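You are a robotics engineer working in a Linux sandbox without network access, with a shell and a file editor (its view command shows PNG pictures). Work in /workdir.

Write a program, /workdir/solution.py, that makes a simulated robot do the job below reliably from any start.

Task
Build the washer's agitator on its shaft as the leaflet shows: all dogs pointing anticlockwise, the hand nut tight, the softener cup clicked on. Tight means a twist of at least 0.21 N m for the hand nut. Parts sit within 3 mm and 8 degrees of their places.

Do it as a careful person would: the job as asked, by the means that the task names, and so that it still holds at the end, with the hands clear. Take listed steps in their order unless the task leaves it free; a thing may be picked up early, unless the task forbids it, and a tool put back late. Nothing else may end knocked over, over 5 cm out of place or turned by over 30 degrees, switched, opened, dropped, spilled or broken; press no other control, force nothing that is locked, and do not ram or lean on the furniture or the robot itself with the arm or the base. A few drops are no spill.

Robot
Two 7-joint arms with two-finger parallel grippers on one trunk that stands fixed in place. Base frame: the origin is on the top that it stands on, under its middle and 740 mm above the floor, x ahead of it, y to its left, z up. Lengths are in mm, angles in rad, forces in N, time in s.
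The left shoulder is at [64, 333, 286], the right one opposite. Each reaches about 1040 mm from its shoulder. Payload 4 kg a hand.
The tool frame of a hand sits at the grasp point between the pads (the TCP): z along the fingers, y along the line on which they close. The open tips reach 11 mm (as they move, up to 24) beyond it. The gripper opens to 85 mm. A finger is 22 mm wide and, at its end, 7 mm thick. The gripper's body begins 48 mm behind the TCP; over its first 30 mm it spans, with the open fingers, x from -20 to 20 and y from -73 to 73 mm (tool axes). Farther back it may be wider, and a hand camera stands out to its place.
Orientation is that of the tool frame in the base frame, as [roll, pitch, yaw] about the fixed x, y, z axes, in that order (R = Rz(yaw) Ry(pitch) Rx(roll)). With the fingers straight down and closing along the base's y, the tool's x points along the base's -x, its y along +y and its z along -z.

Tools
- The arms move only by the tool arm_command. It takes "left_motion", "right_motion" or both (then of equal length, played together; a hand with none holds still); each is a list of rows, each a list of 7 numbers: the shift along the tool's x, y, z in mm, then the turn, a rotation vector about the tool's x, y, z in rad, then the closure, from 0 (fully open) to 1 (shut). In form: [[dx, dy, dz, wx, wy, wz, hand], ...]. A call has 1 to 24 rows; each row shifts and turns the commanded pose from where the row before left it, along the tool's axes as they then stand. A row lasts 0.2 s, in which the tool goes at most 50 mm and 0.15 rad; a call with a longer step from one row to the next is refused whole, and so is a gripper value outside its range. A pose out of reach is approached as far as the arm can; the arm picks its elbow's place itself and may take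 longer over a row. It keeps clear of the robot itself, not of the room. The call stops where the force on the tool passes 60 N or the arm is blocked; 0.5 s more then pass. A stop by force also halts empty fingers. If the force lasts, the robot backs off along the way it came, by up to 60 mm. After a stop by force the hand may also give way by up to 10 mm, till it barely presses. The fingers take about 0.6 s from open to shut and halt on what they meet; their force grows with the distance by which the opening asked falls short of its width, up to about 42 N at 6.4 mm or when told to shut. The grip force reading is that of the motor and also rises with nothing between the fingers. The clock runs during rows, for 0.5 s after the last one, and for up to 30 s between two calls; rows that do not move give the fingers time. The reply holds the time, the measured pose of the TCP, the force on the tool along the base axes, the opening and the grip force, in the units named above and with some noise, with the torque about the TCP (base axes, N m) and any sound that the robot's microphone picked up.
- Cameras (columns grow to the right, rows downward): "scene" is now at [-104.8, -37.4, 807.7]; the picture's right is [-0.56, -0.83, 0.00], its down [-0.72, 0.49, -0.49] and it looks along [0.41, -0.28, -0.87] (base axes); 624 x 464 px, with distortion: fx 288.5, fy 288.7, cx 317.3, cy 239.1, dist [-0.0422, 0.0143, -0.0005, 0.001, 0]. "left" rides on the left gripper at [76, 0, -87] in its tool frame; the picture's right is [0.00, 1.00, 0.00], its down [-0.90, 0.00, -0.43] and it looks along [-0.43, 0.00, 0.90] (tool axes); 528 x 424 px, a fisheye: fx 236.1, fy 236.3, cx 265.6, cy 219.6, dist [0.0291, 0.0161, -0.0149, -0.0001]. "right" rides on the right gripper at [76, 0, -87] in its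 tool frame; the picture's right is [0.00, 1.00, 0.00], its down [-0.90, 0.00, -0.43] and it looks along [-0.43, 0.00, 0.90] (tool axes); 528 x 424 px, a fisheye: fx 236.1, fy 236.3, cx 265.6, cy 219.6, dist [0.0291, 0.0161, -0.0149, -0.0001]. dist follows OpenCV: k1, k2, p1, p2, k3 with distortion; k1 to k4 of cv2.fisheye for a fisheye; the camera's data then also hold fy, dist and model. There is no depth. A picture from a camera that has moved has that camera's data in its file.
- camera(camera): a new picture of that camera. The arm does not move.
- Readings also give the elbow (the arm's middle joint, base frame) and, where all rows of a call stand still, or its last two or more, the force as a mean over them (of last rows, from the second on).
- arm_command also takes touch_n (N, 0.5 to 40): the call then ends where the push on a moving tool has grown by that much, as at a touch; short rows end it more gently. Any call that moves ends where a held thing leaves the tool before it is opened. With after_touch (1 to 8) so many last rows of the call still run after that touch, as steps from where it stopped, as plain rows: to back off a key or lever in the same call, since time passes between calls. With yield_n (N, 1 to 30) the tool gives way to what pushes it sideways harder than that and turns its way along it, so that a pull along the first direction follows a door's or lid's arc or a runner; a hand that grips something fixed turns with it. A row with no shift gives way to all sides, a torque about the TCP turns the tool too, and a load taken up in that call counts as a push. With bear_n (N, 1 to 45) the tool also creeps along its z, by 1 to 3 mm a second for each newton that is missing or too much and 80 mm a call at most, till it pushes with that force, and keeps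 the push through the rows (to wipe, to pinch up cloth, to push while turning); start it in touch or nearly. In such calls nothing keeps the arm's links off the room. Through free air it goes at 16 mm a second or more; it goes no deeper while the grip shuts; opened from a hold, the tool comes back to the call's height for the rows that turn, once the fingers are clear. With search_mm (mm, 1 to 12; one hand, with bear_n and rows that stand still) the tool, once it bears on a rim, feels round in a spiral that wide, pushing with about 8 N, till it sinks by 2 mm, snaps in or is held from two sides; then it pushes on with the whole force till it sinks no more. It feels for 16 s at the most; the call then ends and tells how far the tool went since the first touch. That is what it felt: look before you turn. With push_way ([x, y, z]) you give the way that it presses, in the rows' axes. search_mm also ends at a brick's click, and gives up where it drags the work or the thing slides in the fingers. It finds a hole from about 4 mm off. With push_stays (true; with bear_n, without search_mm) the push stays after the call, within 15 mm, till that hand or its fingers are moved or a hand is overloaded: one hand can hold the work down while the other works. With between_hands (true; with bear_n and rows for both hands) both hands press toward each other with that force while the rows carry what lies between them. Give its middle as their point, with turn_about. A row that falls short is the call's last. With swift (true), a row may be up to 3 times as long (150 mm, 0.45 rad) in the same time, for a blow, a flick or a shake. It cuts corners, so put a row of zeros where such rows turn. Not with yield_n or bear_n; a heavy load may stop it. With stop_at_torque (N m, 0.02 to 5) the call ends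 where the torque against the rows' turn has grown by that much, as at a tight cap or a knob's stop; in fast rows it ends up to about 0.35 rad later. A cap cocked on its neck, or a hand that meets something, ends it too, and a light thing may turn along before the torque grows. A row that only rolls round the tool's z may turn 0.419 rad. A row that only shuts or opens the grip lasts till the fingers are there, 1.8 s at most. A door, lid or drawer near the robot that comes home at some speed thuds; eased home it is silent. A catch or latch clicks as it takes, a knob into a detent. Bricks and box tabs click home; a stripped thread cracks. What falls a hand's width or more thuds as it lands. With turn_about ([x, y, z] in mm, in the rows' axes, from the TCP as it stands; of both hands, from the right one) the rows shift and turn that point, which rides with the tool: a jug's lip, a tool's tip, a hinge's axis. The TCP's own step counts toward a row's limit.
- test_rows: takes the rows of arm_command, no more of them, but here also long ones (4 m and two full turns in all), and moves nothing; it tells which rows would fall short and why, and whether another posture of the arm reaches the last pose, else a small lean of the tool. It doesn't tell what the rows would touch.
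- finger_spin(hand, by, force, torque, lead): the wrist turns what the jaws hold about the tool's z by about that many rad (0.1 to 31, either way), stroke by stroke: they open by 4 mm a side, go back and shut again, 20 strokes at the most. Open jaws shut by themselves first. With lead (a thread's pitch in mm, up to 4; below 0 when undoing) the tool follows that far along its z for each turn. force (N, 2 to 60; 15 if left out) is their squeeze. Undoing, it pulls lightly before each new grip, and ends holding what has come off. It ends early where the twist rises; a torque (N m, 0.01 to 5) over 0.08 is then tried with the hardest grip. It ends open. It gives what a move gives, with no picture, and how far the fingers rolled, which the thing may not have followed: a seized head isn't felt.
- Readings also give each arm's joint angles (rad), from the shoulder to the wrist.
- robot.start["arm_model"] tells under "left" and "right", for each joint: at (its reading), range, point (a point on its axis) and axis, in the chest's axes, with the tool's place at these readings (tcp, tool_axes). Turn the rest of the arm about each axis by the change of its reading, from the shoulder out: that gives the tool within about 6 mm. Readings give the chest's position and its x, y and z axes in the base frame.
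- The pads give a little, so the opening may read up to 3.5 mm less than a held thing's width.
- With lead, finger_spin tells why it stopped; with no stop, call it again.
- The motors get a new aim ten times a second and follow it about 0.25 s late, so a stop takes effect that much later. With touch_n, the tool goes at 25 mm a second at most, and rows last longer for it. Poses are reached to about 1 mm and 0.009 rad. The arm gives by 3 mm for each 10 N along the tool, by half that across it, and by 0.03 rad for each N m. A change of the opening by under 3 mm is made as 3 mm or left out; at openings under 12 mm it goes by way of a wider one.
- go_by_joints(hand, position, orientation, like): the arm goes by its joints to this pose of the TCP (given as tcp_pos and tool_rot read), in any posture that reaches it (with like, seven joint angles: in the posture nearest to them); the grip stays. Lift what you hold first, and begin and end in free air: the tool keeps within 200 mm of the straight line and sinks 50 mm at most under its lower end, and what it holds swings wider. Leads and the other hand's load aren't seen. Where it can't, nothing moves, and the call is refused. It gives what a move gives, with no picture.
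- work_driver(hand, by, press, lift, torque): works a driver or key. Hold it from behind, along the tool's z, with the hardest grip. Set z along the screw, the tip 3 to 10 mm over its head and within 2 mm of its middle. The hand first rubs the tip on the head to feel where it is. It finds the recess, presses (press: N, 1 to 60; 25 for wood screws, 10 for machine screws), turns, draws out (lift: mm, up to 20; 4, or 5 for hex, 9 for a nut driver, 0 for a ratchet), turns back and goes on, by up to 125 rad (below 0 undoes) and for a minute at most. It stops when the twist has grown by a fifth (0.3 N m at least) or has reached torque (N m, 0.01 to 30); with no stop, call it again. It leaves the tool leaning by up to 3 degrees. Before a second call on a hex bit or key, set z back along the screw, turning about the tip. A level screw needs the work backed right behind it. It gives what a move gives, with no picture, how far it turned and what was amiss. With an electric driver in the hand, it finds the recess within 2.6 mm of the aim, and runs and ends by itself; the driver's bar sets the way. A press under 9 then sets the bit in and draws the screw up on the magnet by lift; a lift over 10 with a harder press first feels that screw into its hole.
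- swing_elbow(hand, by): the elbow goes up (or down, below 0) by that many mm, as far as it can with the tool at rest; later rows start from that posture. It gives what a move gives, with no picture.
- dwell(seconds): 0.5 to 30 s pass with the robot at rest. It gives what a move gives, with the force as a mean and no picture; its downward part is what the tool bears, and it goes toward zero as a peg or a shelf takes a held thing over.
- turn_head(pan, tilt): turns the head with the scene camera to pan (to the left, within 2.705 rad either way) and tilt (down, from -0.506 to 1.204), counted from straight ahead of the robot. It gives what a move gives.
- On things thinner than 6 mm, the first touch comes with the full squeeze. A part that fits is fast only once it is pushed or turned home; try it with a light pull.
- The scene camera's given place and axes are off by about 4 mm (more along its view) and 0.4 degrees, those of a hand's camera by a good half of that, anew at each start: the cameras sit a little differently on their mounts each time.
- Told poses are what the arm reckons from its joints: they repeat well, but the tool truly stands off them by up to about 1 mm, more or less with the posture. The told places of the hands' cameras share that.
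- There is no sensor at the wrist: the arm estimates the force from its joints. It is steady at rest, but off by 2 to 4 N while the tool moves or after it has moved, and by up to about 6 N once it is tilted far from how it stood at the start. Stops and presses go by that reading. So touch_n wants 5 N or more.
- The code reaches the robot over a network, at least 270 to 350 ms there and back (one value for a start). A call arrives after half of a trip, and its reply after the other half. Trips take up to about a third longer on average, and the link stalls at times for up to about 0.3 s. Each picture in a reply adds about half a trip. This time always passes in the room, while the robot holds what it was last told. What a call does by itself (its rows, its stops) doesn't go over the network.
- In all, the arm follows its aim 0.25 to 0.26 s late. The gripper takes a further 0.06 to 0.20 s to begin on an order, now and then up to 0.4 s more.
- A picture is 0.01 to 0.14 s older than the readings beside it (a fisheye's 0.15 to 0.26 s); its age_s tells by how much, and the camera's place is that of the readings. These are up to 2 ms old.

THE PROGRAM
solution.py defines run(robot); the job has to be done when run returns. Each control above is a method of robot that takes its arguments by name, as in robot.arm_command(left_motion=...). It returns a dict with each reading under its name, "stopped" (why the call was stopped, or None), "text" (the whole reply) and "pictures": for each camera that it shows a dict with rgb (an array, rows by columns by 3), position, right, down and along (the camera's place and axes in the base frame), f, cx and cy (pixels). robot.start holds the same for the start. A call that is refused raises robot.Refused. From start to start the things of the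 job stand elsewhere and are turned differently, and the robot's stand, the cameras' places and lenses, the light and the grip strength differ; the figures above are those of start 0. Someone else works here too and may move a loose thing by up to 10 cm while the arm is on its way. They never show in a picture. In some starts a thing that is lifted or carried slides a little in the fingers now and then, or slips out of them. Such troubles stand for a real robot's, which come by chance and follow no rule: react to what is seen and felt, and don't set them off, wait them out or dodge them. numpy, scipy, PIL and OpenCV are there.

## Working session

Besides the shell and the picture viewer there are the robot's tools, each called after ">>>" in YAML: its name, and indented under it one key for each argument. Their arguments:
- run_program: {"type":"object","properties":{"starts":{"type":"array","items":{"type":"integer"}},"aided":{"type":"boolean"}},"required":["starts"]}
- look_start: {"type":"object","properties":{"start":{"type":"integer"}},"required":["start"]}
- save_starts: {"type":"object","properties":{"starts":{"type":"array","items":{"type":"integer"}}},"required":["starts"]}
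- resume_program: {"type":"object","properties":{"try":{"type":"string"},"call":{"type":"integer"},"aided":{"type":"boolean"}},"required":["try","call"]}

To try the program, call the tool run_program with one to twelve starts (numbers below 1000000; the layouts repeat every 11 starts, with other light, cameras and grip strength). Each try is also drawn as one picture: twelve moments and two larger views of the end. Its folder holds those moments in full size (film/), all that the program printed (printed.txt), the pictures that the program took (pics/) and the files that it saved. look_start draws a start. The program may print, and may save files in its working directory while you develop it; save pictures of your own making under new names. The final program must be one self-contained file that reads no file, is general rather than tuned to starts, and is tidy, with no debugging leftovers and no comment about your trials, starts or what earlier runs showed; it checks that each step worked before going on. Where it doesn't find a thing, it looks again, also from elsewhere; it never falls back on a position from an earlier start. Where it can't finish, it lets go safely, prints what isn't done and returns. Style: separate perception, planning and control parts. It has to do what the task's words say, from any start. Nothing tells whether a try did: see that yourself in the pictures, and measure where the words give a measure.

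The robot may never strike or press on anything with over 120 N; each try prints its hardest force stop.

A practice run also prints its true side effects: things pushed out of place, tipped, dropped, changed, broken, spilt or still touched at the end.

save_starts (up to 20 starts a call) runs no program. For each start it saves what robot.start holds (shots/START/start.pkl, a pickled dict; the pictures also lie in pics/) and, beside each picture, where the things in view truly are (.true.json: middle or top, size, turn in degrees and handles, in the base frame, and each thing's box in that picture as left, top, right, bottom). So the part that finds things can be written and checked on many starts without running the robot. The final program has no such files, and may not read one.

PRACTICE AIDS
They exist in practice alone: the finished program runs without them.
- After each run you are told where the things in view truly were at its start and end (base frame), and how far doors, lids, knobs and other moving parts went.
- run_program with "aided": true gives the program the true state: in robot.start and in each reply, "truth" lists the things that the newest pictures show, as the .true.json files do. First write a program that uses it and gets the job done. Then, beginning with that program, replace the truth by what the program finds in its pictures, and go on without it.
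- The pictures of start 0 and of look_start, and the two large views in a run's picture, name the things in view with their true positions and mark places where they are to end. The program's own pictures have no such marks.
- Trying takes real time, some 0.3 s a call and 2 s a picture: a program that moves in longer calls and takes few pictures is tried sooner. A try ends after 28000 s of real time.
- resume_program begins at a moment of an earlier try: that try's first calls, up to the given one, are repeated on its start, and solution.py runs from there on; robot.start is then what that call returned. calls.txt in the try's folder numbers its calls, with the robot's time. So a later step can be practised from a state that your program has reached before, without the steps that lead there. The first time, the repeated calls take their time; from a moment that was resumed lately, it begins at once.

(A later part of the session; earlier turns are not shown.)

View /workdir/tmp/a.png

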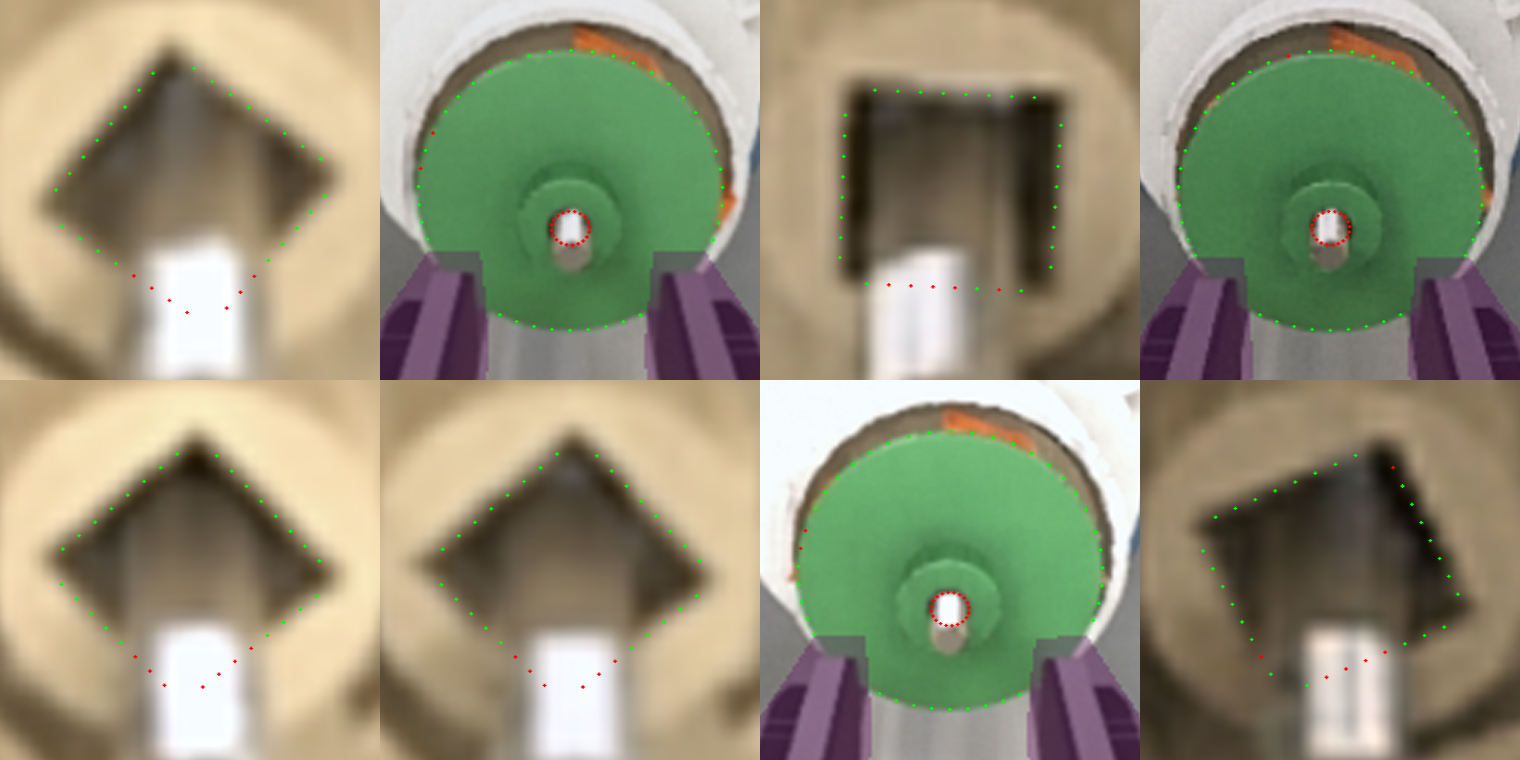

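```bash
cd /workdir; ls; ls src dev runs; wc -l src/*; cat dev/build.sh dev/ed.py; cat src/0_debug.py src/1_geometry.py src/2_parts.py
```

```text
dev
pics
runs
shots
solution.py
src
start0
tmp
dev:
__pycache__
build.sh
cam.py
col.py
ed.py
ex0.py
ex1.py
fit0.py
kin.py
lib.py
m1.py
m2.py
m3.py
m4.py
m5.py
sheet.py
t1.py
t10.py
t11.py
t12.py
t13.py
t14.py
t15.py
t16.py
t17.py
t18.py
t19.py
t2.py
t20.py
t3.py
t4.py
t5.py
t6.py
t7.py
t8.py
t9.py

runs:
002_start1
003_start0
004_start0
005_start4
006_start4
007_start0
008_start0
009_start0
010_start0
011_start0
012_start0
013_start0
014_start0
015_start0
016_start0
017_start0
018_start0
020_start11
020_start12
020_start13
020_start14
020_start16
020_start17
020_start18
020_start19
020_start20
020_start21
021_start11
022_start4
023_start11
023_start12
023_start13
025_start13
025_start14
025_start16
025_start17
025_start18
025_start19
025_start20
025_start21

src:
0_debug.py
1_geometry.py
2_parts.py
3_perception.py
4_planning.py
5_control.py
6_job.py
   28 src/0_debug.py
  134 src/1_geometry.py
  240 src/2_parts.py
  384 src/3_perception.py
  157 src/4_planning.py
  121 src/5_control.py
  355 src/6_job.py
 1419 total
#!/bin/bash
# dev build: with trace notes
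cd /workdir; cat src/1_*.py src/2_*.py src/3_*.py src/4_*.py src/5_*.py src/6_*.py > solution.py; printf '\n\n' >> solution.py; cat src/0_debug.py >> solution.py
python3 -c "import ast;ast.parse(open('/workdir/solution.py').read())" && python3 -m pyflakes solution.py 2>/dev/null; wc -l solution.py
def sub(f,a,b):
    f='/workdir/src/'+[x for x in __import__('os').listdir('/workdir/src') if x.startswith(str(f))][0]
    s=open(f).read(); assert s.count(a)==1,(f,a,s.count(a)); open(f,'w').write(s.replace(a,b))
def between(f,a,b,new):
    f='/workdir/src/'+[x for x in __import__('os').listdir('/workdir/src') if x.startswith(str(f))][0]
    s=open(f).read(); i=s.index(a); j=s.index(b,i) if b else len(s); open(f,'w').write(s[:i]+new+s[j:])
CALLS = [0]
CALL_LIMIT = 800
def note(*words):
    with open("trace.txt", "a") as f: print(*words, file=f)
def trace(arm, tag=""):
    r = arm.reading; h = arm.side
    extra = [l for l in r['text'].split('\n') if not l.startswith(('left', 'right', 'chest', 'head', 't:', 'truth'))]
    note('   ', CALLS[0], h[0], r['t'], r[h + '_tcp_pos'], r[h + '_tool_rot'], 'F', r[h + '_contact_force'], 'w', r[h + '_grip_width'], r[h + '_grasp_force'], 'q', [round(q, 1) for q in r[h + '_joint angles']], tag or '', *[e[:110] for e in extra])
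def trace_look(arm, view):
    import pickle
    with open("looks.pkl", "ab") as f: pickle.dump(dict(call=CALLS[0], side=arm.side, tool=view.tool, mount=arm.mount, width=arm.width, gains=view.gains, truth=LAST.get('truth')), f)
    note('    look', CALLS[0])
LAST = {}
class DevLimit(BaseException): pass
class Counted:
    def __init__(self, robot): self._robot = robot; self.start = robot.start; self.Refused = robot.Refused
    def __getattr__(self, name):
        def call(**kw):
            CALLS[0] += 1
            if CALLS[0] > CALL_LIMIT: raise DevLimit()
            r = getattr(self._robot, name)(**kw); LAST.clear(); LAST.update(r); return r
        return call
if 'run' in globals():
    _run = run
    def run(robot):
        try: _run(Counted(robot))
        except DevLimit: print("DEV LIMIT")
        print("calls", CALLS[0])
"""Builds the washer's agitator on its shaft, in the leaflet's order.

The file has six sections: geometry, the parts' shapes, perception, planning, control and the job.
Lengths are in mm and angles in rad. A pose is a 4 x 4 matrix, in the base frame unless named otherwise.
"""
import math
from dataclasses import dataclass

import cv2
import numpy as np
from scipy.spatial.transform import Rotation

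# ======================================================================================================
# Geometry
# ======================================================================================================

UP = np.array([0.0, 0.0, 1.0])
TURN = 2 * math.pi
DEG = math.pi / 180


def pose_of(position=(0, 0, 0), rotvec=(0, 0, 0)):
    pose = np.eye(4)
    pose[:3, :3] = cv2.Rodrigues(np.array(rotvec, float))[0]
    pose[:3, 3] = position
    return pose


def pose_from_axes(position, axes):
    """The pose whose x, y and z axes are the given three, squared up."""
    u, _, vt = np.linalg.svd(np.array(axes, float).T)
    pose = pose_of(position)
    pose[:3, :3] = u @ vt
    return pose


def upright(x, y, z, yaw=0.0):
    return pose_of((x, y, z), (0, 0, yaw))


def tool_down(position, heading, lean=0.0):
    """Fingers down and the camera toward heading; a lean swings the wrist toward the camera's side."""
    return upright(*position, heading) @ pose_of(rotvec=(math.pi, 0, 0)) @ pose_of(rotvec=(0, -lean, 0))


def inverse(pose):
    return np.linalg.inv(pose)


def apply(pose, points):
    return np.asarray(points, float) @ pose[:3, :3].T + pose[:3, 3]


def shifted(pose, shift):
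    return pose_of(shift) @ pose


def raised(pose, height):
    return shifted(pose, UP * height)


def nudged(pose, change, about):
    """pose after a shift change[:3] and a turn change[3:], both taken in the frame about."""
    return about @ pose_of(change[:3], change[3:6]) @ inverse(about) @ pose


def yaw_of(pose):
    return math.atan2(pose[1, 0], pose[0, 0])


def tilt_of(pose):
    return math.acos(np.clip(pose[2, 2], -1, 1))


def turn_between(a, b):
    """Rotation vector from pose a to pose b, in a's axes."""
    return Rotation.from_matrix(a[:3, :3].T @ b[:3, :3]).as_rotvec()


def wrap(angle, period=TURN):
    return (angle + period / 2) % period - period / 2


def direction(angle):
    return np.array([math.cos(angle), math.sin(angle), 0.0])


def apart(a, b):
    """Level distance between two poses."""
    return float(np.hypot(*(a[:2, 3] - b[:2, 3])))


def circle(radius, count=48, centre=(0, 0)):
    angles = (np.arange(count) + 0.5) * TURN / count
    return np.c_[np.cos(angles), np.sin(angles)] * radius / math.cos(math.pi / count) + centre


def rectangle(x0, x1, y0, y1):
    return np.array([[x1, y0], [x1, y1], [x0, y1], [x0, y0]], float)


def square(half):
    return rectangle(-half, half, -half, half)


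def side_normals(outline):
    """Outward normals of an anticlockwise outline's sides."""
    sides = np.roll(outline, -1, axis=0) - outline
    return np.c_[sides[:, 1], -sides[:, 0], np.zeros(len(sides))] / np.linalg.norm(sides, axis=1)[:, None]


class Prism:
    """A convex outline drawn out along z."""

    def __init__(self, outline, low, high):
        self.outline, self.low, self.high = outline, low, high
        walls = side_normals(outline)
        self.normals = np.vstack([walls, UP, -UP])
        self.offsets = np.r_[(walls[:, :2] * outline).sum(1), high, -low]
        self.corners = np.vstack([np.c_[outline, np.full(len(outline), z)] for z in (low, high)])

    def crossed(self, eye, points, inset=0.4):
        """Whether each line from eye through a point meets the prism, and whether it does so first."""
        rate = (points - eye) @ self.normals.T
        rate[np.abs(rate) < 1e-9] = 1e-9
        at = (self.offsets - inset - self.normals @ eye) / rate
        enters = np.where(rate < 0, at, 0).max(1)
        met = enters < np.where(rate > 0, at, np.inf).min(1)
        return met, met & (enters < 1)


def cylinder(radius, low, high, count=48):
    return Prism(circle(radius, count), low, high)


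# ======================================================================================================
# The parts' shapes. Each has its origin under the middle of its bore.
# ======================================================================================================

# How the colour changes from outside an edge to inside it, as weights on red, green and blue.
LIGHT = np.array([0.58, 0.58, 0.58])
DARK = -LIGHT
BLUE = np.array([-0.7, 0.0, 0.7])
GREEN = np.array([-0.41, 0.82, -0.41])
ORANGE = np.array([0.8, -0.1, -0.6])
TAN = np.array([0.7, 0.1, -0.7])

# An OUTLINE shows against the background only, a LIP wherever it is a skyline, a MARK on its face.
OUTLINE, LIP, MARK = range(3)


def edge_rows(outline, z, cap, contrast, rule, count=56, wall=1):
    """Samples along an outline at height z: point, tangent, the two faces' normals, contrast, rule."""
    sides = np.roll(outline, -1, axis=0) - outline
    lengths = np.linalg.norm(sides, axis=1)
    rows = []
    for corner, side, length, normal in zip(outline, sides, lengths, side_normals(outline)):
        samples = max(1, round(count * length / lengths.sum()))
        margin = 0.08 if samples > 2 else 0.0
        for share in margin + (1 - 2 * margin) * (np.arange(samples) + 0.5) / samples:
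            rows.append([*(corner + share * side), z, *side / length, 0, *UP * cap, *normal * wall,
                         *contrast, rule])
    return rows


def outline_edges(prism, contrast, count=56):
    rows = edge_rows(prism.outline, prism.high, 1, contrast, OUTLINE, count)
    rows += edge_rows(prism.outline, prism.low, -1, contrast, OUTLINE, count)
    walls = side_normals(prism.outline)
    height = prism.high - prism.low
    samples = int(np.clip(height / np.ptp(prism.outline) * 12, 0, 8))
    for corner, before, after in zip(prism.outline, np.roll(walls, 1, axis=0), walls):
        for share in (np.arange(samples) + 0.5) / max(samples, 1):
            rows.append([*corner, prism.low + share * height, *UP, *before, *after, *contrast, OUTLINE])
    return rows


def mark_edges(outline, z, contrast, cap=1, count=24):
    return edge_rows(outline, z, cap, contrast, MARK, count)


def bore_edges(radius, low, high, contrast):
    return (edge_rows(circle(radius), high, 1, contrast, LIP, wall=-1)
            + edge_rows(circle(radius), low, -1, contrast, LIP, wall=-1))


class Shape:
    """The edges by which a thing is known in a picture, and the solids that hide some of them."""

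    def __init__(self, rows, solids=()):
        table = np.array(rows, float)
        self.points, self.tangents, self.face_a, self.face_b, self.contrast = (
            table[:, i:i + 3] for i in range(0, 15, 3))
        self.rule = table[:, 15]
        self.outward = self.face_b + self.face_a * (self.rule != MARK)[:, None]
        self.solids = solids

    def seen_from(self, eye):
        sight = eye - self.points
        front_a, front_b = (sight * self.face_a).sum(1), (sight * self.face_b).sum(1)
        facing = front_a > 0.2 * np.linalg.norm(sight, axis=1)
        seen = np.flatnonzero(np.where(self.rule == MARK, facing, front_a * front_b < 0))
        for solid in self.solids:
            backed, hidden = solid.crossed(eye, self.points[seen])
            seen = seen[~np.where(self.rule[seen] == OUTLINE, backed, hidden)]
        return seen


@dataclass(frozen=True, eq=False)
class Part:
    name: str
    shape: Shape
    bulk: tuple         # prisms that enclose it
    colour: str
    spot: tuple         # as a spot in a picture: inner radius, outer radius, height
    symmetry: int       # like positions in a full turn; 0 for a round part
    width: float        # between the pads
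    opening: float      # of the fingers on the way to it
    tips: tuple         # heights of the finger tips on it, the best first
    entry: float        # its height where it meets its guide
    guided: float       # the height from which it may be let go
    seat: float         # its height in the finished agitator
    rim: float = 0.0    # distance of the grip from its axis

    @property
    def least_merit(self):
        """Shadows and print can look like a dark part, so it has to fit better."""
        return 0.75 if self.colour == "dark" else 0.55

    @property
    def corners(self):
        return np.vstack([prism.corners for prism in self.bulk])

    @property
    def height(self):
        return max(prism.high for prism in self.bulk)

    @property
    def radius(self):
        return float(np.hypot(*self.corners[:, :2].T).max())

    @property
    def middle(self):
        return (self.corners.min(0) + self.corners.max(0)) / 2


PLATE_HALF, PLATE_TOP = 125.0, 12.0
SHOULDER, SHAFT_TOP = 193.5, 231.0
PIN_CIRCLE, PIN_TOP = 31.2, 199.0
THREAD_PITCH, THREAD_START = 1.25, 225.4


def plate_shape():
    slab = Prism(square(PLATE_HALF - 0.3), 0, PLATE_TOP - 0.3)
    rows = outline_edges(slab, BLUE, 100)
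    for corner in square(110):
        rows += mark_edges(circle(4.3, 10, corner), PLATE_TOP + 0.5, -BLUE, count=10)
    return Shape(rows, [slab])


def base_part():
    skirt, column = cylinder(105.2, 0, 4, 72), cylinder(21.5, 4, 165)
    rows = outline_edges(skirt, LIGHT) + outline_edges(column, LIGHT)
    rows += mark_edges(square(6.3), 165, DARK, count=32) + mark_edges(square(6.3), 0, DARK, -1)
    bulk = tuple(cylinder(radius, 0, top, 16) for radius, top in ((105, 32), (85, 50), (58, 68), (34, 80), (22, 165)))
    return Part("vaned base", Shape(rows, [skirt, column, cylinder(70, 4, 45, 16)]), bulk, "white", (0, 100, 8), 4,
                width=43, opening=66, tips=(152,), entry=SHAFT_TOP, guided=17, seat=PLATE_TOP)


def ring_part():
    rows = outline_edges(cylinder(29, 0, 8), DARK) + bore_edges(22.7, 0, 8, DARK)
    return Part("thrust ring", Shape(rows), (cylinder(29, 0, 8, 16),), "dark", (22, 30, 4), 0,
                width=57, opening=72, tips=(2,), entry=177, guided=171, seat=89)


def auger_part():
    drum, flight = cylinder(46.8, 0, 94), cylinder(63, 8, 68, 24)
    rows = outline_edges(drum, LIGHT) + mark_edges(circle(46.7), 94, LIGHT) + mark_edges(circle(42.8), 94, DARK)
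    return Part("auger", Shape(rows, [drum, flight]), (cylinder(64, 0, 70, 16), cylinder(47, 0, 94, 16)),
                "white", (36, 58, 70), 0, width=4.5, opening=20, tips=(76,), entry=177, guided=103, seat=97, rim=44.7)


def cam_part():
    disc, hub = cylinder(41.3, 0, 5.8), cylinder(12, 5.8, 24.5)
    rows = outline_edges(disc, TAN) + outline_edges(hub, TAN)
    rows += mark_edges(square(6.3), 24.5, DARK, count=32) + mark_edges(square(6.3), 0, DARK, -1)
    rib = rectangle(20.8, 24, -4, 19.6)
    for _ in range(4):
        rib = rib[:, ::-1] * (-1, 1)
        rows += mark_edges(rib, 10.8, LIGHT, count=14)
    return Part("drive cam", Shape(rows, [disc, hub]), (cylinder(41.3, 0, 6, 16), cylinder(34, 0, 24.5, 16)),
                "tan", (0, 40, 6), 4, width=24, opening=35, tips=(13.5,), entry=SHAFT_TOP, guided=189, seat=177)


def dog_part():
    head = [6.55 * direction(angle)[:2] for angle in np.linspace(166 * DEG, 369 * DEG, 15)]
    body = Prism(np.array(head + [(3.0, 21.1), (-2.1, 18.0)]), 0, 18)
    rows = outline_edges(body, ORANGE)
    rows += mark_edges(circle(2.8, 16), 18, DARK, count=16) + mark_edges(circle(2.8, 16), 0, DARK, -1, 16)
    return Part("dog", Shape(rows, [body]), (body,), "orange", (0, 9, 10), 1,
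                width=13, opening=25, tips=(10, 13.5), entry=PIN_TOP, guided=191, seat=183)


def retainer_part():
    disc, hub = cylinder(37.9, 0, 3.5), cylinder(12, 3.5, 16)
    rows = outline_edges(disc, GREEN) + outline_edges(hub, GREEN)
    rows += mark_edges(circle(4.4, 20), 16, DARK, count=20) + mark_edges(circle(4.4, 20), 0, DARK, -1, 20)
    return Part("retainer", Shape(rows, [disc, hub]), (cylinder(38, 0, 4, 16), cylinder(12, 0, 16, 16)),
                "green", (0, 36, 4), 0, width=24, opening=38, tips=(5.5,), entry=SHAFT_TOP, guided=211, seat=201.5)


def nut_part():
    body = cylinder(16, 4, 17)
    rows = outline_edges(body, DARK) + mark_edges(circle(4.4, 20), 17, DARK, count=20)
    return Part("hand nut", Shape(rows, [body]), (cylinder(16, 0, 17, 16),), "dark", (0, 15, 10), 0,
                width=31, opening=46, tips=(4, 8), entry=SHAFT_TOP, guided=227.5, seat=217.5)


def cup_part():
    wall, knob = cylinder(51, 0, 77.5), cylinder(18, 77.5, 97)
    rows = outline_edges(wall, BLUE) + outline_edges(knob, BLUE)
    rows += mark_edges(circle(47.8), 77.5, DARK) + mark_edges(circle(16.3), 97, LIGHT)
    return Part("softener cup", Shape(rows, [wall, knob]), (cylinder(51, 0, 78, 16), cylinder(18, 0, 97, 16)),
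                "blue", (0, 48, 45), 0, width=36, opening=52, tips=(76,), entry=191, guided=188, seat=184)


PLATE = plate_shape()
SHAFT = Shape(mark_edges(square(6), SHOULDER, -BLUE, count=32))
BASE, RING, AUGER, CAM = base_part(), ring_part(), auger_part(), cam_part()
DOG, RETAINER, NUT, CUP = dog_part(), retainer_part(), nut_part(), cup_part()
LEAFLET_ORDER = (BASE, RING, AUGER, CAM, DOG, DOG, DOG, DOG, RETAINER, NUT, CUP)


@dataclass(eq=False)
class Thing:
    """A part at a pose; merit tells how well a picture bore it out."""
    part: Part
    pose: np.ndarray
    merit: float = 1.0
    seen_from: float = 0.0      # the camera's distance

    @property
    def credit(self):
        return self.merit - self.seen_from / 1000

    @property
    def middle(self):
        return apply(self.pose, self.part.middle)

    def blocks(self):
        return [apply(self.pose, prism.corners) for prism in self.part.bulk]


def finger_reach(width):
    """How far the finger tips stand beyond the TCP at an opening."""
    return math.sqrt(57.5 ** 2 - (width / 2 - 5.7) ** 2) - 33.0


def hand_blocks(width):
    """The fingers, their links and the palm as convex blocks of corners in the tool frame."""
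    pad, tip = width / 2, finger_reach(width)
    finger = (11, [(pad, tip), (pad + 7, tip), (pad + 14, tip - 38), (pad, tip - 38)])
    links = (19, [(pad - 1, tip - 38), (pad + 24, tip - 32), (pad + 36, -50), (45, -80), (4, -56)])
    blocks = [np.array([(x, side * y, z) for x in (-half, half) for y, z in profile])
              for half, profile in (finger, links) for side in (-1, 1)]
    return blocks + [Prism(rectangle(-20, 20, -40, 40), -80, -48).corners]


ARM_FOOT = {"left": (60.0, 330.0), "right": (60.0, -330.0)}
ROBOT_BLOCKS = [prism.corners for prism in (
    cylinder(54, 0, 70, 16), Prism(rectangle(-125, 70, -32, 32), 0, 118), Prism(rectangle(-125, 22, -28, 28), 0, 700),
    *(Prism(circle(50, 16, foot), 0, 240) for foot in ARM_FOOT.values()),
    *(Prism(circle(70, 16, foot), 235, 335) for foot in ARM_FOOT.values()))]
```

```bash
cd /workdir; cat src/3_perception.py
```

```text
# ======================================================================================================
# Perception
# ======================================================================================================

TABLE_AREA = (-200, 560, -900, 600)     # x and y limits of the search for parts
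MAP_STEP = 2.5
EDGE_CONTRAST = 5.0


class Lens:
    """A fisheye camera's pose and its mapping of points to pixels."""

    def __init__(self, picture, pose):
        self.picture, self.pose = picture, pose
        self.eye = pose[:3, 3]

    def project(self, points):
        picture = self.picture
        x, y, z = np.moveaxis((points - self.eye) @ self.pose[:3, :3], -1, 0)
        off_axis = np.maximum(np.hypot(x, y), 1e-9)
        angle = np.arctan2(off_axis, z)
        k, a2 = picture["dist"], np.minimum(angle, 1.2) ** 2
        scale = angle * (1 + a2 * (k[0] + a2 * (k[1] + a2 * (k[2] + a2 * k[3])))) / off_axis
        return np.stack([picture["cx"] + picture["f"] * x * scale, picture["cy"] + picture["fy"] * y * scale], -1)

    def remounted(self, change):
        return Lens(self.picture, self.pose @ pose_of(change[:3], change[3:6]))


def sample(image, pixels):
    pixels = pixels.astype(np.float32)
    return cv2.remap(image, pixels[..., 0], pixels[..., 1], cv2.INTER_LINEAR)


def table_grid(z, step=MAP_STEP):
    x, y = np.meshgrid(np.arange(*TABLE_AREA[:2], step), np.arange(*TABLE_AREA[2:], step))
    return np.stack([x, y, np.full_like(x, z)], -1).astype(np.float32)


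class View:
    """One picture, with the lens that took it and the pixels in which the hand is not in the way."""

    def __init__(self, picture, tool, mount, width, gains=None):
        self.lens, self.tool = Lens(picture, tool @ mount), tool
        raw = np.asarray(picture["rgb"], np.float32)
        self.free = np.zeros(raw.shape[:2], np.uint8)
        self.free[4:-4, 4:-4] = 1
        rows, columns = np.indices(self.free.shape)
        self.free[np.hypot(columns - picture["cx"], rows - picture["cy"]) > 1.1 * picture["f"]] = 0
        self.free &= 1 - self.covered([apply(tool, block) for block in hand_blocks(width)], 2)
        self.gains = gains
        if gains is None:
            grey = self.table_colour(raw)
            self.gains = grey.mean() / grey
        self.rgb = raw * self.gains.astype(np.float32)

    def covered(self, blocks, margin=0):
        """Mask of the pixels that show any of the convex blocks."""
        mask = np.zeros_like(self.free)
        shares = np.linspace(0, 1, 7)[:, None, None]
        for corners in blocks:
            ends = np.roll(corners, len(corners) // 2, axis=0)
            pixels = self.lens.project(corners + shares * (ends - corners)).reshape(-1, 2)
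            cv2.fillConvexPoly(mask, cv2.convexHull(pixels.round().astype(np.int32)), 1)
        return cv2.dilate(mask, np.ones((2 * margin + 1,) * 2, np.uint8))

    def table_colour(self, rgb):
        """The commonest near-grey colour where the table top lies."""
        grid = table_grid(0, 10.0)
        pixels = self.lens.project(grid[(grid[..., 0] > -100) & (grid[..., 0] < 380)])[None]
        colours = np.log(sample(rgb, pixels)[sample(self.free, pixels) > 0] + 4)
        grey = np.full(3, np.median(colours[:, 1]))
        for window in (0.2, 0.12, 0.07, 0.05):
            off = colours - grey
            near = (np.abs(off[:, ::2] - off[:, 1:2]).max(1) < window) & (np.abs(off[:, 1]) < 0.2 + 2 * window)
            if near.sum() > 20:
                grey = np.median(colours[near], 0)
        return np.exp(grey)

    def colour_maps(self):
        """How much each pixel looks like each colour, from 0 to 1."""
        logs = np.log((cv2.GaussianBlur(self.rgb, (0, 0), 0.7) + 4) / self.table_colour(self.rgb))
        light = logs[..., 1].astype(np.float32)
        red, blue = logs[..., 0] - light, logs[..., 2] - light
        warmth = red - blue
        level = np.clip(light * 80 + 128, 0, 255).astype(np.uint8)
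        around = (cv2.medianBlur(level, 2 * int(30 * 240 / max(self.lens.eye[2], 150)) + 11) - 128.0) / 80

        def rise(value, start, end):
            return np.clip((value - start) / (end - start), 0, 1).astype(np.float32)

        plain = rise(np.abs(warmth - 0.05), 0.33, 0.2) * rise(np.abs(red + blue), 0.45, 0.3)
        plate = rise(warmth, -0.12, -0.26)
        return {"orange": rise(warmth, 0.2, 0.5) * rise(red, 0.13, 0.28),
                "green": rise(-red - blue, 0.25, 0.55) * rise(red, -0.05, -0.2),
                "blue": rise(warmth, -0.3, -0.55),
                "plate": plate,
                "tan": rise(warmth, 0.08, 0.2) * rise(light, 0.0, 0.18) * rise(red, 0.3, 0.2),
                "white": plain * rise(light, 0.02, 0.25),
                "dark": plain * rise(light - np.minimum(around, 0.1), -0.08, -0.35),
                "top": np.maximum(rise(np.abs(warmth), 0.2, 0.12) * rise(np.abs(light + 0.15), 0.6, 0.4), plate)}


class Trace:
    """The edges of a shape that a view can see at a pose: their pixels and outward normals."""

    def __init__(self, view, shape, pose, lens=None, blockers=()):
        lens = lens or view.lens
        seen = shape.seen_from(apply(inverse(pose), lens.eye))
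        for solid, place in blockers:
            to_solid = inverse(place)
            seen = seen[~solid.crossed(apply(to_solid, lens.eye), apply(to_solid @ pose, shape.points[seen]))[1]]
        self.possible = max(len(seen), 1)
        if len(seen):
            seen = seen[sample(view.free, lens.project(apply(pose, shape.points[seen]))[None])[0] > 0]
        self.view, self.points, self.contrast, self.rule = view, shape.points[seen], shape.contrast[seen], shape.rule[seen]
        self.pixels = lens.project(apply(pose, self.points))
        along = lens.project(apply(pose, self.points + 0.2 * shape.tangents[seen])) - self.pixels
        outward = lens.project(apply(pose, self.points + 0.2 * shape.outward[seen])) - self.pixels
        self.along = along / np.maximum(np.linalg.norm(along, axis=1, keepdims=True), 1e-9)
        self.normals = self.along[:, ::-1] * (1, -1)
        self.normals *= np.sign((self.normals * outward).sum(1))[:, None]

    def __len__(self):
        return len(self.points)

    def steps(self, pixels, half=1.0):
        """The expected kind of contrast across each edge, at several pixels for each."""
        across = half * self.normals[:, None]
        change = sample(self.view.rgb, pixels - across) - sample(self.view.rgb, pixels + across)
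        return np.einsum("nsk,nk->ns", change, self.contrast)

    def match(self, span):
        """Each edge's distance along its normal to the step in the picture; nan where there is none."""
        if not len(self):
            return np.zeros(0)
        offsets = np.arange(-span - 0.5, span + 0.51, 0.25)
        line = self.pixels[:, None] + offsets[:, None] * self.normals[:, None]
        steps = sum(self.steps(line + k * self.along[:, None]) for k in (-0.8, 0, 0.8)) / 3
        steps = cv2.GaussianBlur(steps, (9, 1), 1.5, borderType=cv2.BORDER_REPLICATE)
        before, here, after = steps[:, :-2], steps[:, 1:-1], steps[:, 2:]
        peaks = (here >= before) & (here > after) & (here > EDGE_CONTRAST)
        best = np.argmax(peaks * here * np.exp(-0.5 * (offsets[1:-1] / span) ** 2), axis=1)
        pick = np.arange(len(best)), best
        fine = 0.125 * (after - before)[pick] / np.maximum((2 * here - before - after)[pick], 1e-6)
        return np.where(peaks[pick], offsets[best + 1] + fine, np.nan)

    def support(self, within=0.9):
        """The share of the edges that the picture shows where they should be."""
        return float((np.abs(self.match(2.0)) < within).sum() / max(len(self), 0.5 * self.possible))


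def align(layout, spreads, spans=(4, 2.5, 1.5), blockers=()):
    """The parameters with which layout(parameters), a list of (view, lens, shape, pose), fits the pictures.

    spreads are the parameters' likely sizes; one of zero is held.
    """
    spreads = np.array(spreads, float)
    loose = np.flatnonzero(spreads)
    values = np.zeros(len(spreads))
    for span in spans:
        targets = []
        for view, lens, shape, pose in layout(values):
            trace = Trace(view, shape, pose, lens, blockers)
            offsets = trace.match(span)
            found = ~np.isnan(offsets)
            pixels = trace.pixels + offsets[:, None] * trace.normals
            targets.append((trace.points[found], pixels[found], trace.normals[found]))

        def misses(trial):
            return np.concatenate([((lens.project(apply(pose, points)) - pixels) * normals).sum(1)
                                   for (_, lens, _, pose), (points, pixels, normals) in zip(layout(trial), targets)])

        miss = misses(values)
        slopes = np.stack([(misses(values + 0.01 * spreads * (np.arange(len(values)) == i)) - miss) * 100
                           for i in loose], 1)
        so_far, step = values[loose] / spreads[loose], np.zeros(len(loose))
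        for scale in np.geomspace(span / 2, max(0.3, span / 6), 6):
            weighted = slopes.T / (1 + ((miss + slopes @ step) / scale) ** 2)
            step = np.linalg.solve(weighted @ slopes + np.eye(len(loose)), -weighted @ miss - so_far)
        values[loose] += step * spreads[loose]
    return values


def refine(view, shape, pose, spreads, about=None, spans=(4, 2.5, 1.5), blockers=()):
    """The pose near the given one that fits the view, and its support."""
    about = pose_of(pose[:3, 3]) if about is None else about
    change = align(lambda values: [(view, view.lens, shape, nudged(pose, values, about))], spreads, spans, blockers)
    pose = nudged(pose, change, about)
    return pose, Trace(view, shape, pose, blockers=blockers).support()


def scan(view, shape, poses, reach, blockers=()):
    """Tries each pose at level shifts up to reach; gives (score, pose) for each, the best first."""
    results = []
    for pose in poses:
        trace = Trace(view, shape, pose, blockers=blockers)
        if len(trace) < 8:
            continue
        places = apply(pose, trace.points)
        per_mm = np.stack([view.lens.project(places + axis) - trace.pixels for axis in np.eye(3)[:2]], 1)
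        count = int(np.clip(reach * np.abs(per_mm).max((1, 2)).mean() / 1.3, 2, 14))
        shifts = (np.indices((2 * count + 1,) * 2).reshape(2, -1).T - count) * reach / count
        steps = trace.steps(trace.pixels[:, None] + shifts @ per_mm, 1.5)
        scores = np.tanh(np.maximum(steps, -5) / 25).sum(0) / max(len(trace), 0.5 * trace.possible)
        results.append((float(scores.max()), shifted(pose, (*shifts[scores.argmax()], 0))))
    return sorted(results, key=lambda result: -result[0])


def yaw_choices(part):
    return {0: [0.0], 4: np.arange(10) * TURN / 40, 1: np.arange(24) * TURN / 24}[part.symmetry]


def level_spreads(part, shift):
    return shift, shift, 0, 0, 0, 0.2 if part.symmetry else 0


def locate(view, part, middle, reach):
    """The part standing on the table with its middle within reach of the given place, or None."""
    poses = [upright(*middle[:2], 0, yaw) @ pose_of(-part.middle * (1, 1, 0)) for yaw in yaw_choices(part)]
    things = [Thing(part, *refine(view, part.shape, pose, level_spreads(part, 5), spans=(3, 2, 1.5)))
              for _, pose in scan(view, part.shape, poses, reach)[:2]]
    return max(things, key=lambda thing: thing.merit, default=None)


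def spots(view, colour, ground, usable, spot, count):
    """Places on the table where a spot of the colour lies on bare top, the clearest first."""
    inner, outer, z = spot
    grid = table_grid(z, MAP_STEP * (2 if outer > 45 else 1))
    step = grid[0, 1, 0] - grid[0, 0, 0]
    pixels = view.lens.project(grid)
    sight = view.lens.eye - grid
    usable = sample(usable.astype(np.float32), pixels) * (sight[..., 2] > 0.55 * np.linalg.norm(sight, axis=-1))
    size = int((1.3 * outer + 18) / step)
    distance = np.hypot(*(np.indices((2 * size + 1,) * 2) - size)) * step
    inside, outside = (distance >= inner) & (distance <= outer), (distance > 1.15 * outer + 8) & (distance < size * step)
    outside |= distance < inner - 10

    def mean(image, where):
        kernel = where.astype(np.float32) / where.sum()
        return cv2.filter2D(image * usable, -1, kernel) / np.maximum(cv2.filter2D(usable, -1, kernel), 0.6)

    colour = sample(colour, pixels)
    score = (mean(colour, inside) - mean(colour, outside)) * (mean(sample(ground, pixels), outside) > 0.25)
    found = []
    while len(found) < count and score.max() > 0.22:
        row, column = np.unravel_index(score.argmax(), score.shape)
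        found.append(grid[row, column].astype(float))
        cv2.circle(score, (int(column), int(row)), int(max(outer, 18) / step), 0, -1)
    return found


def colour_share(view, colour, thing):
    """How much of the colour the picture has just inside the thing's outline."""
    trace = Trace(view, thing.part.shape, thing.pose)
    inside = (trace.pixels - trace.normals)[trace.contrast @ thing.part.shape.contrast[0] > 0.9]
    return float(sample(colour, inside[None]).mean()) if len(inside) else 0.0


def find_parts(view, wanted, known_blocks):
    """The loose parts of the wanted kinds that the view shows; known_blocks are left out of the search."""
    maps = view.colour_maps()
    usable = view.free & (1 - view.covered(known_blocks, 1))
    found = []
    for part in sorted(set(wanted), key=lambda part: -part.height * part.radius):
        count, mine = wanted.count(part), []
        for middle in spots(view, maps[part.colour], maps["top"], usable, part.spot, count + 4):
            thing = locate(view, part, middle, 6 + 0.3 * part.height)
            if thing and thing.merit > part.least_merit and colour_share(view, maps[part.colour], thing) > 0.3:
                mine.append(thing)
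        for thing in sorted(mine, key=lambda thing: -thing.merit):
            if count and all(np.linalg.norm(thing.middle - other.middle) > 10 for other in found):
                found.append(thing)
                usable = usable & (1 - view.covered(thing.blocks()))
                count -= 1
    return found


def find_plate(view):
    """The pose of the plate under the shaft and its support, or None."""
    maps = view.colour_maps()
    results = []
    for middle in spots(view, maps["plate"], maps["top"], view.free, (0, PLATE_HALF, PLATE_TOP), 2):
        poses = [upright(*middle[:2], 0, yaw) for yaw in np.arange(-45, 45, 3) * DEG]
        for _, pose in scan(view, PLATE, poses, 30)[:1]:
            results.append(refine(view, PLATE, pose, (8, 8, 0, 0, 0, 0.05), spans=(6, 4, 2)))
    return max(results, key=lambda result: result[1], default=None)


def calibrate(views, plate):
    """From views of the plate and down the shaft: the camera's error on its mount and the shaft's pose."""
    plate_about = pose_of(plate[:3, 3])

    def layout(values, with_shaft):
        place = nudged(plate, (*values[6:8], 0, 0, 0, values[8]), plate_about)
        items = [(view, view.lens.remounted(values), PLATE, place) for view in views]
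        return items + [(view, lens, SHAFT, shifted(place, (*values[9:11], 0))) for view, lens, _, _ in items
                        if with_shaft and apart(lens.pose, place) < 90]

    spreads = (3, 3, 4, 0.006, 0.006, 0.006, 5, 5, 0.02)
    rough = np.r_[align(lambda values: layout(values, False), spreads, (6, 4, 2.5)), 0, 0]
    values = rough + align(lambda values: layout(rough + values, True), (*spreads, 1.5, 1.5), (3, 2, 1.5))
    items = layout(values, True)
    support = np.median([Trace(view, shape, pose, lens).support() for view, lens, shape, pose in items])
    return pose_of(values[:3], values[3:6]), items[-1][3], float(support)


def fit_on_table(view, thing, reach):
    """A closer fit of a part that should stand near where it was seen, or None if it does not."""
    part = thing.part
    fits = [Thing(part, *refine(view, part.shape, thing.pose, level_spreads(part, 3)))]
    if fits[0].merit < 0.85:
        fits.append(locate(view, part, thing.middle, reach))
    best = max(filter(None, fits), key=lambda fit: fit.merit)
    return best if best.merit > 0.5 else None


def fit_in_hand(view, part, grip):
    """The pose in the tool frame of a held part that may have slid along the pads, and its support."""
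    pose, support = refine(view, part.shape, view.tool @ grip, (4, 0.3, 4, 0.01, 0.12, 0.02), about=view.tool,
                           spans=(6, 4, 2.5, 1.5))
    return inverse(view.tool) @ pose, support


def fit_on_shaft(view, part, seat, mounted):
    """The part as it sits at its seat or has stuck above it."""
    blockers = [(solid, thing.pose) for thing in mounted for solid in thing.part.shape.solids]
    poses = [raised(seat, height) for height in np.arange(0, part.entry - part.seat + 3, 3.0)]
    spreads = 0.7, 0.7, 3, 0, 0, 0.1 if part.symmetry else 0
    fits = [Thing(part, *refine(view, part.shape, pose, spreads, spans=(3, 2, 1.5), blockers=blockers))
            for pose in [seat] + [pose for _, pose in scan(view, part.shape, poses, 1.0, blockers)[:2]]]
    return max(fits, key=lambda fit: fit.merit)


class Bench:
    """What is known of the table: the shaft, the loose parts and the mounted ones."""

    def __init__(self):
        self.shaft = None
        self.loose, self.mounted = [], []
        self.places_seen = []

    @property
    def due(self):
        return list(LEAFLET_ORDER[len(self.mounted):])

    @property
    def missing(self):
        found = [thing.part for thing in self.loose]
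        return [part for part in set(self.due) if found.count(part) < self.due.count(part)]

    def standing_blocks(self):
        blocks = ROBOT_BLOCKS + [apply(self.shaft, cylinder(9, 0, SHAFT_TOP, 8).corners)]
        return blocks + [block for thing in self.mounted for block in thing.blocks()]

    def blocks(self, but=None):
        plate = apply(self.shaft, Prism(square(PLATE_HALF), 0, PLATE_TOP).corners)
        loose = [block for thing in self.loose if thing is not but for block in thing.blocks()]
        return self.standing_blocks() + [plate] + loose

    def in_sight(self, view, thing):
        """Whether nothing known stands between the camera and the thing's place."""
        trace = Trace(view, thing.part.shape, thing.pose)
        if len(trace) < 0.7 * trace.possible:
            return False
        hidden = view.covered([block for block in self.blocks(but=thing) if block[:, 2].max() > PLATE_TOP])
        return sample(hidden, trace.pixels[None]).mean() < 0.3

    def update(self, view):
        """Takes in the loose parts that the view shows and forgets those that have gone."""
        sightings = find_parts(view, self.due, self.standing_blocks())
        for thing in [thing for thing in self.loose if self.in_sight(view, thing)]:
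            fit = fit_on_table(view, thing, 10)
            if fit is None:
                self.loose.remove(thing)
            elif fit.merit > thing.part.least_merit:
                sightings.append(fit)
        for thing in sightings:
            thing.seen_from = float(np.linalg.norm(thing.middle - view.lens.eye))
            rivals = [other for other in self.loose if np.linalg.norm((other.middle - thing.middle)[:2]) < 14]
            if all(thing.credit > other.credit for other in rivals):
                self.loose = [other for other in self.loose if other not in rivals] + [thing]
                self.places_seen += [thing.middle] * (thing.merit > 0.8)
```

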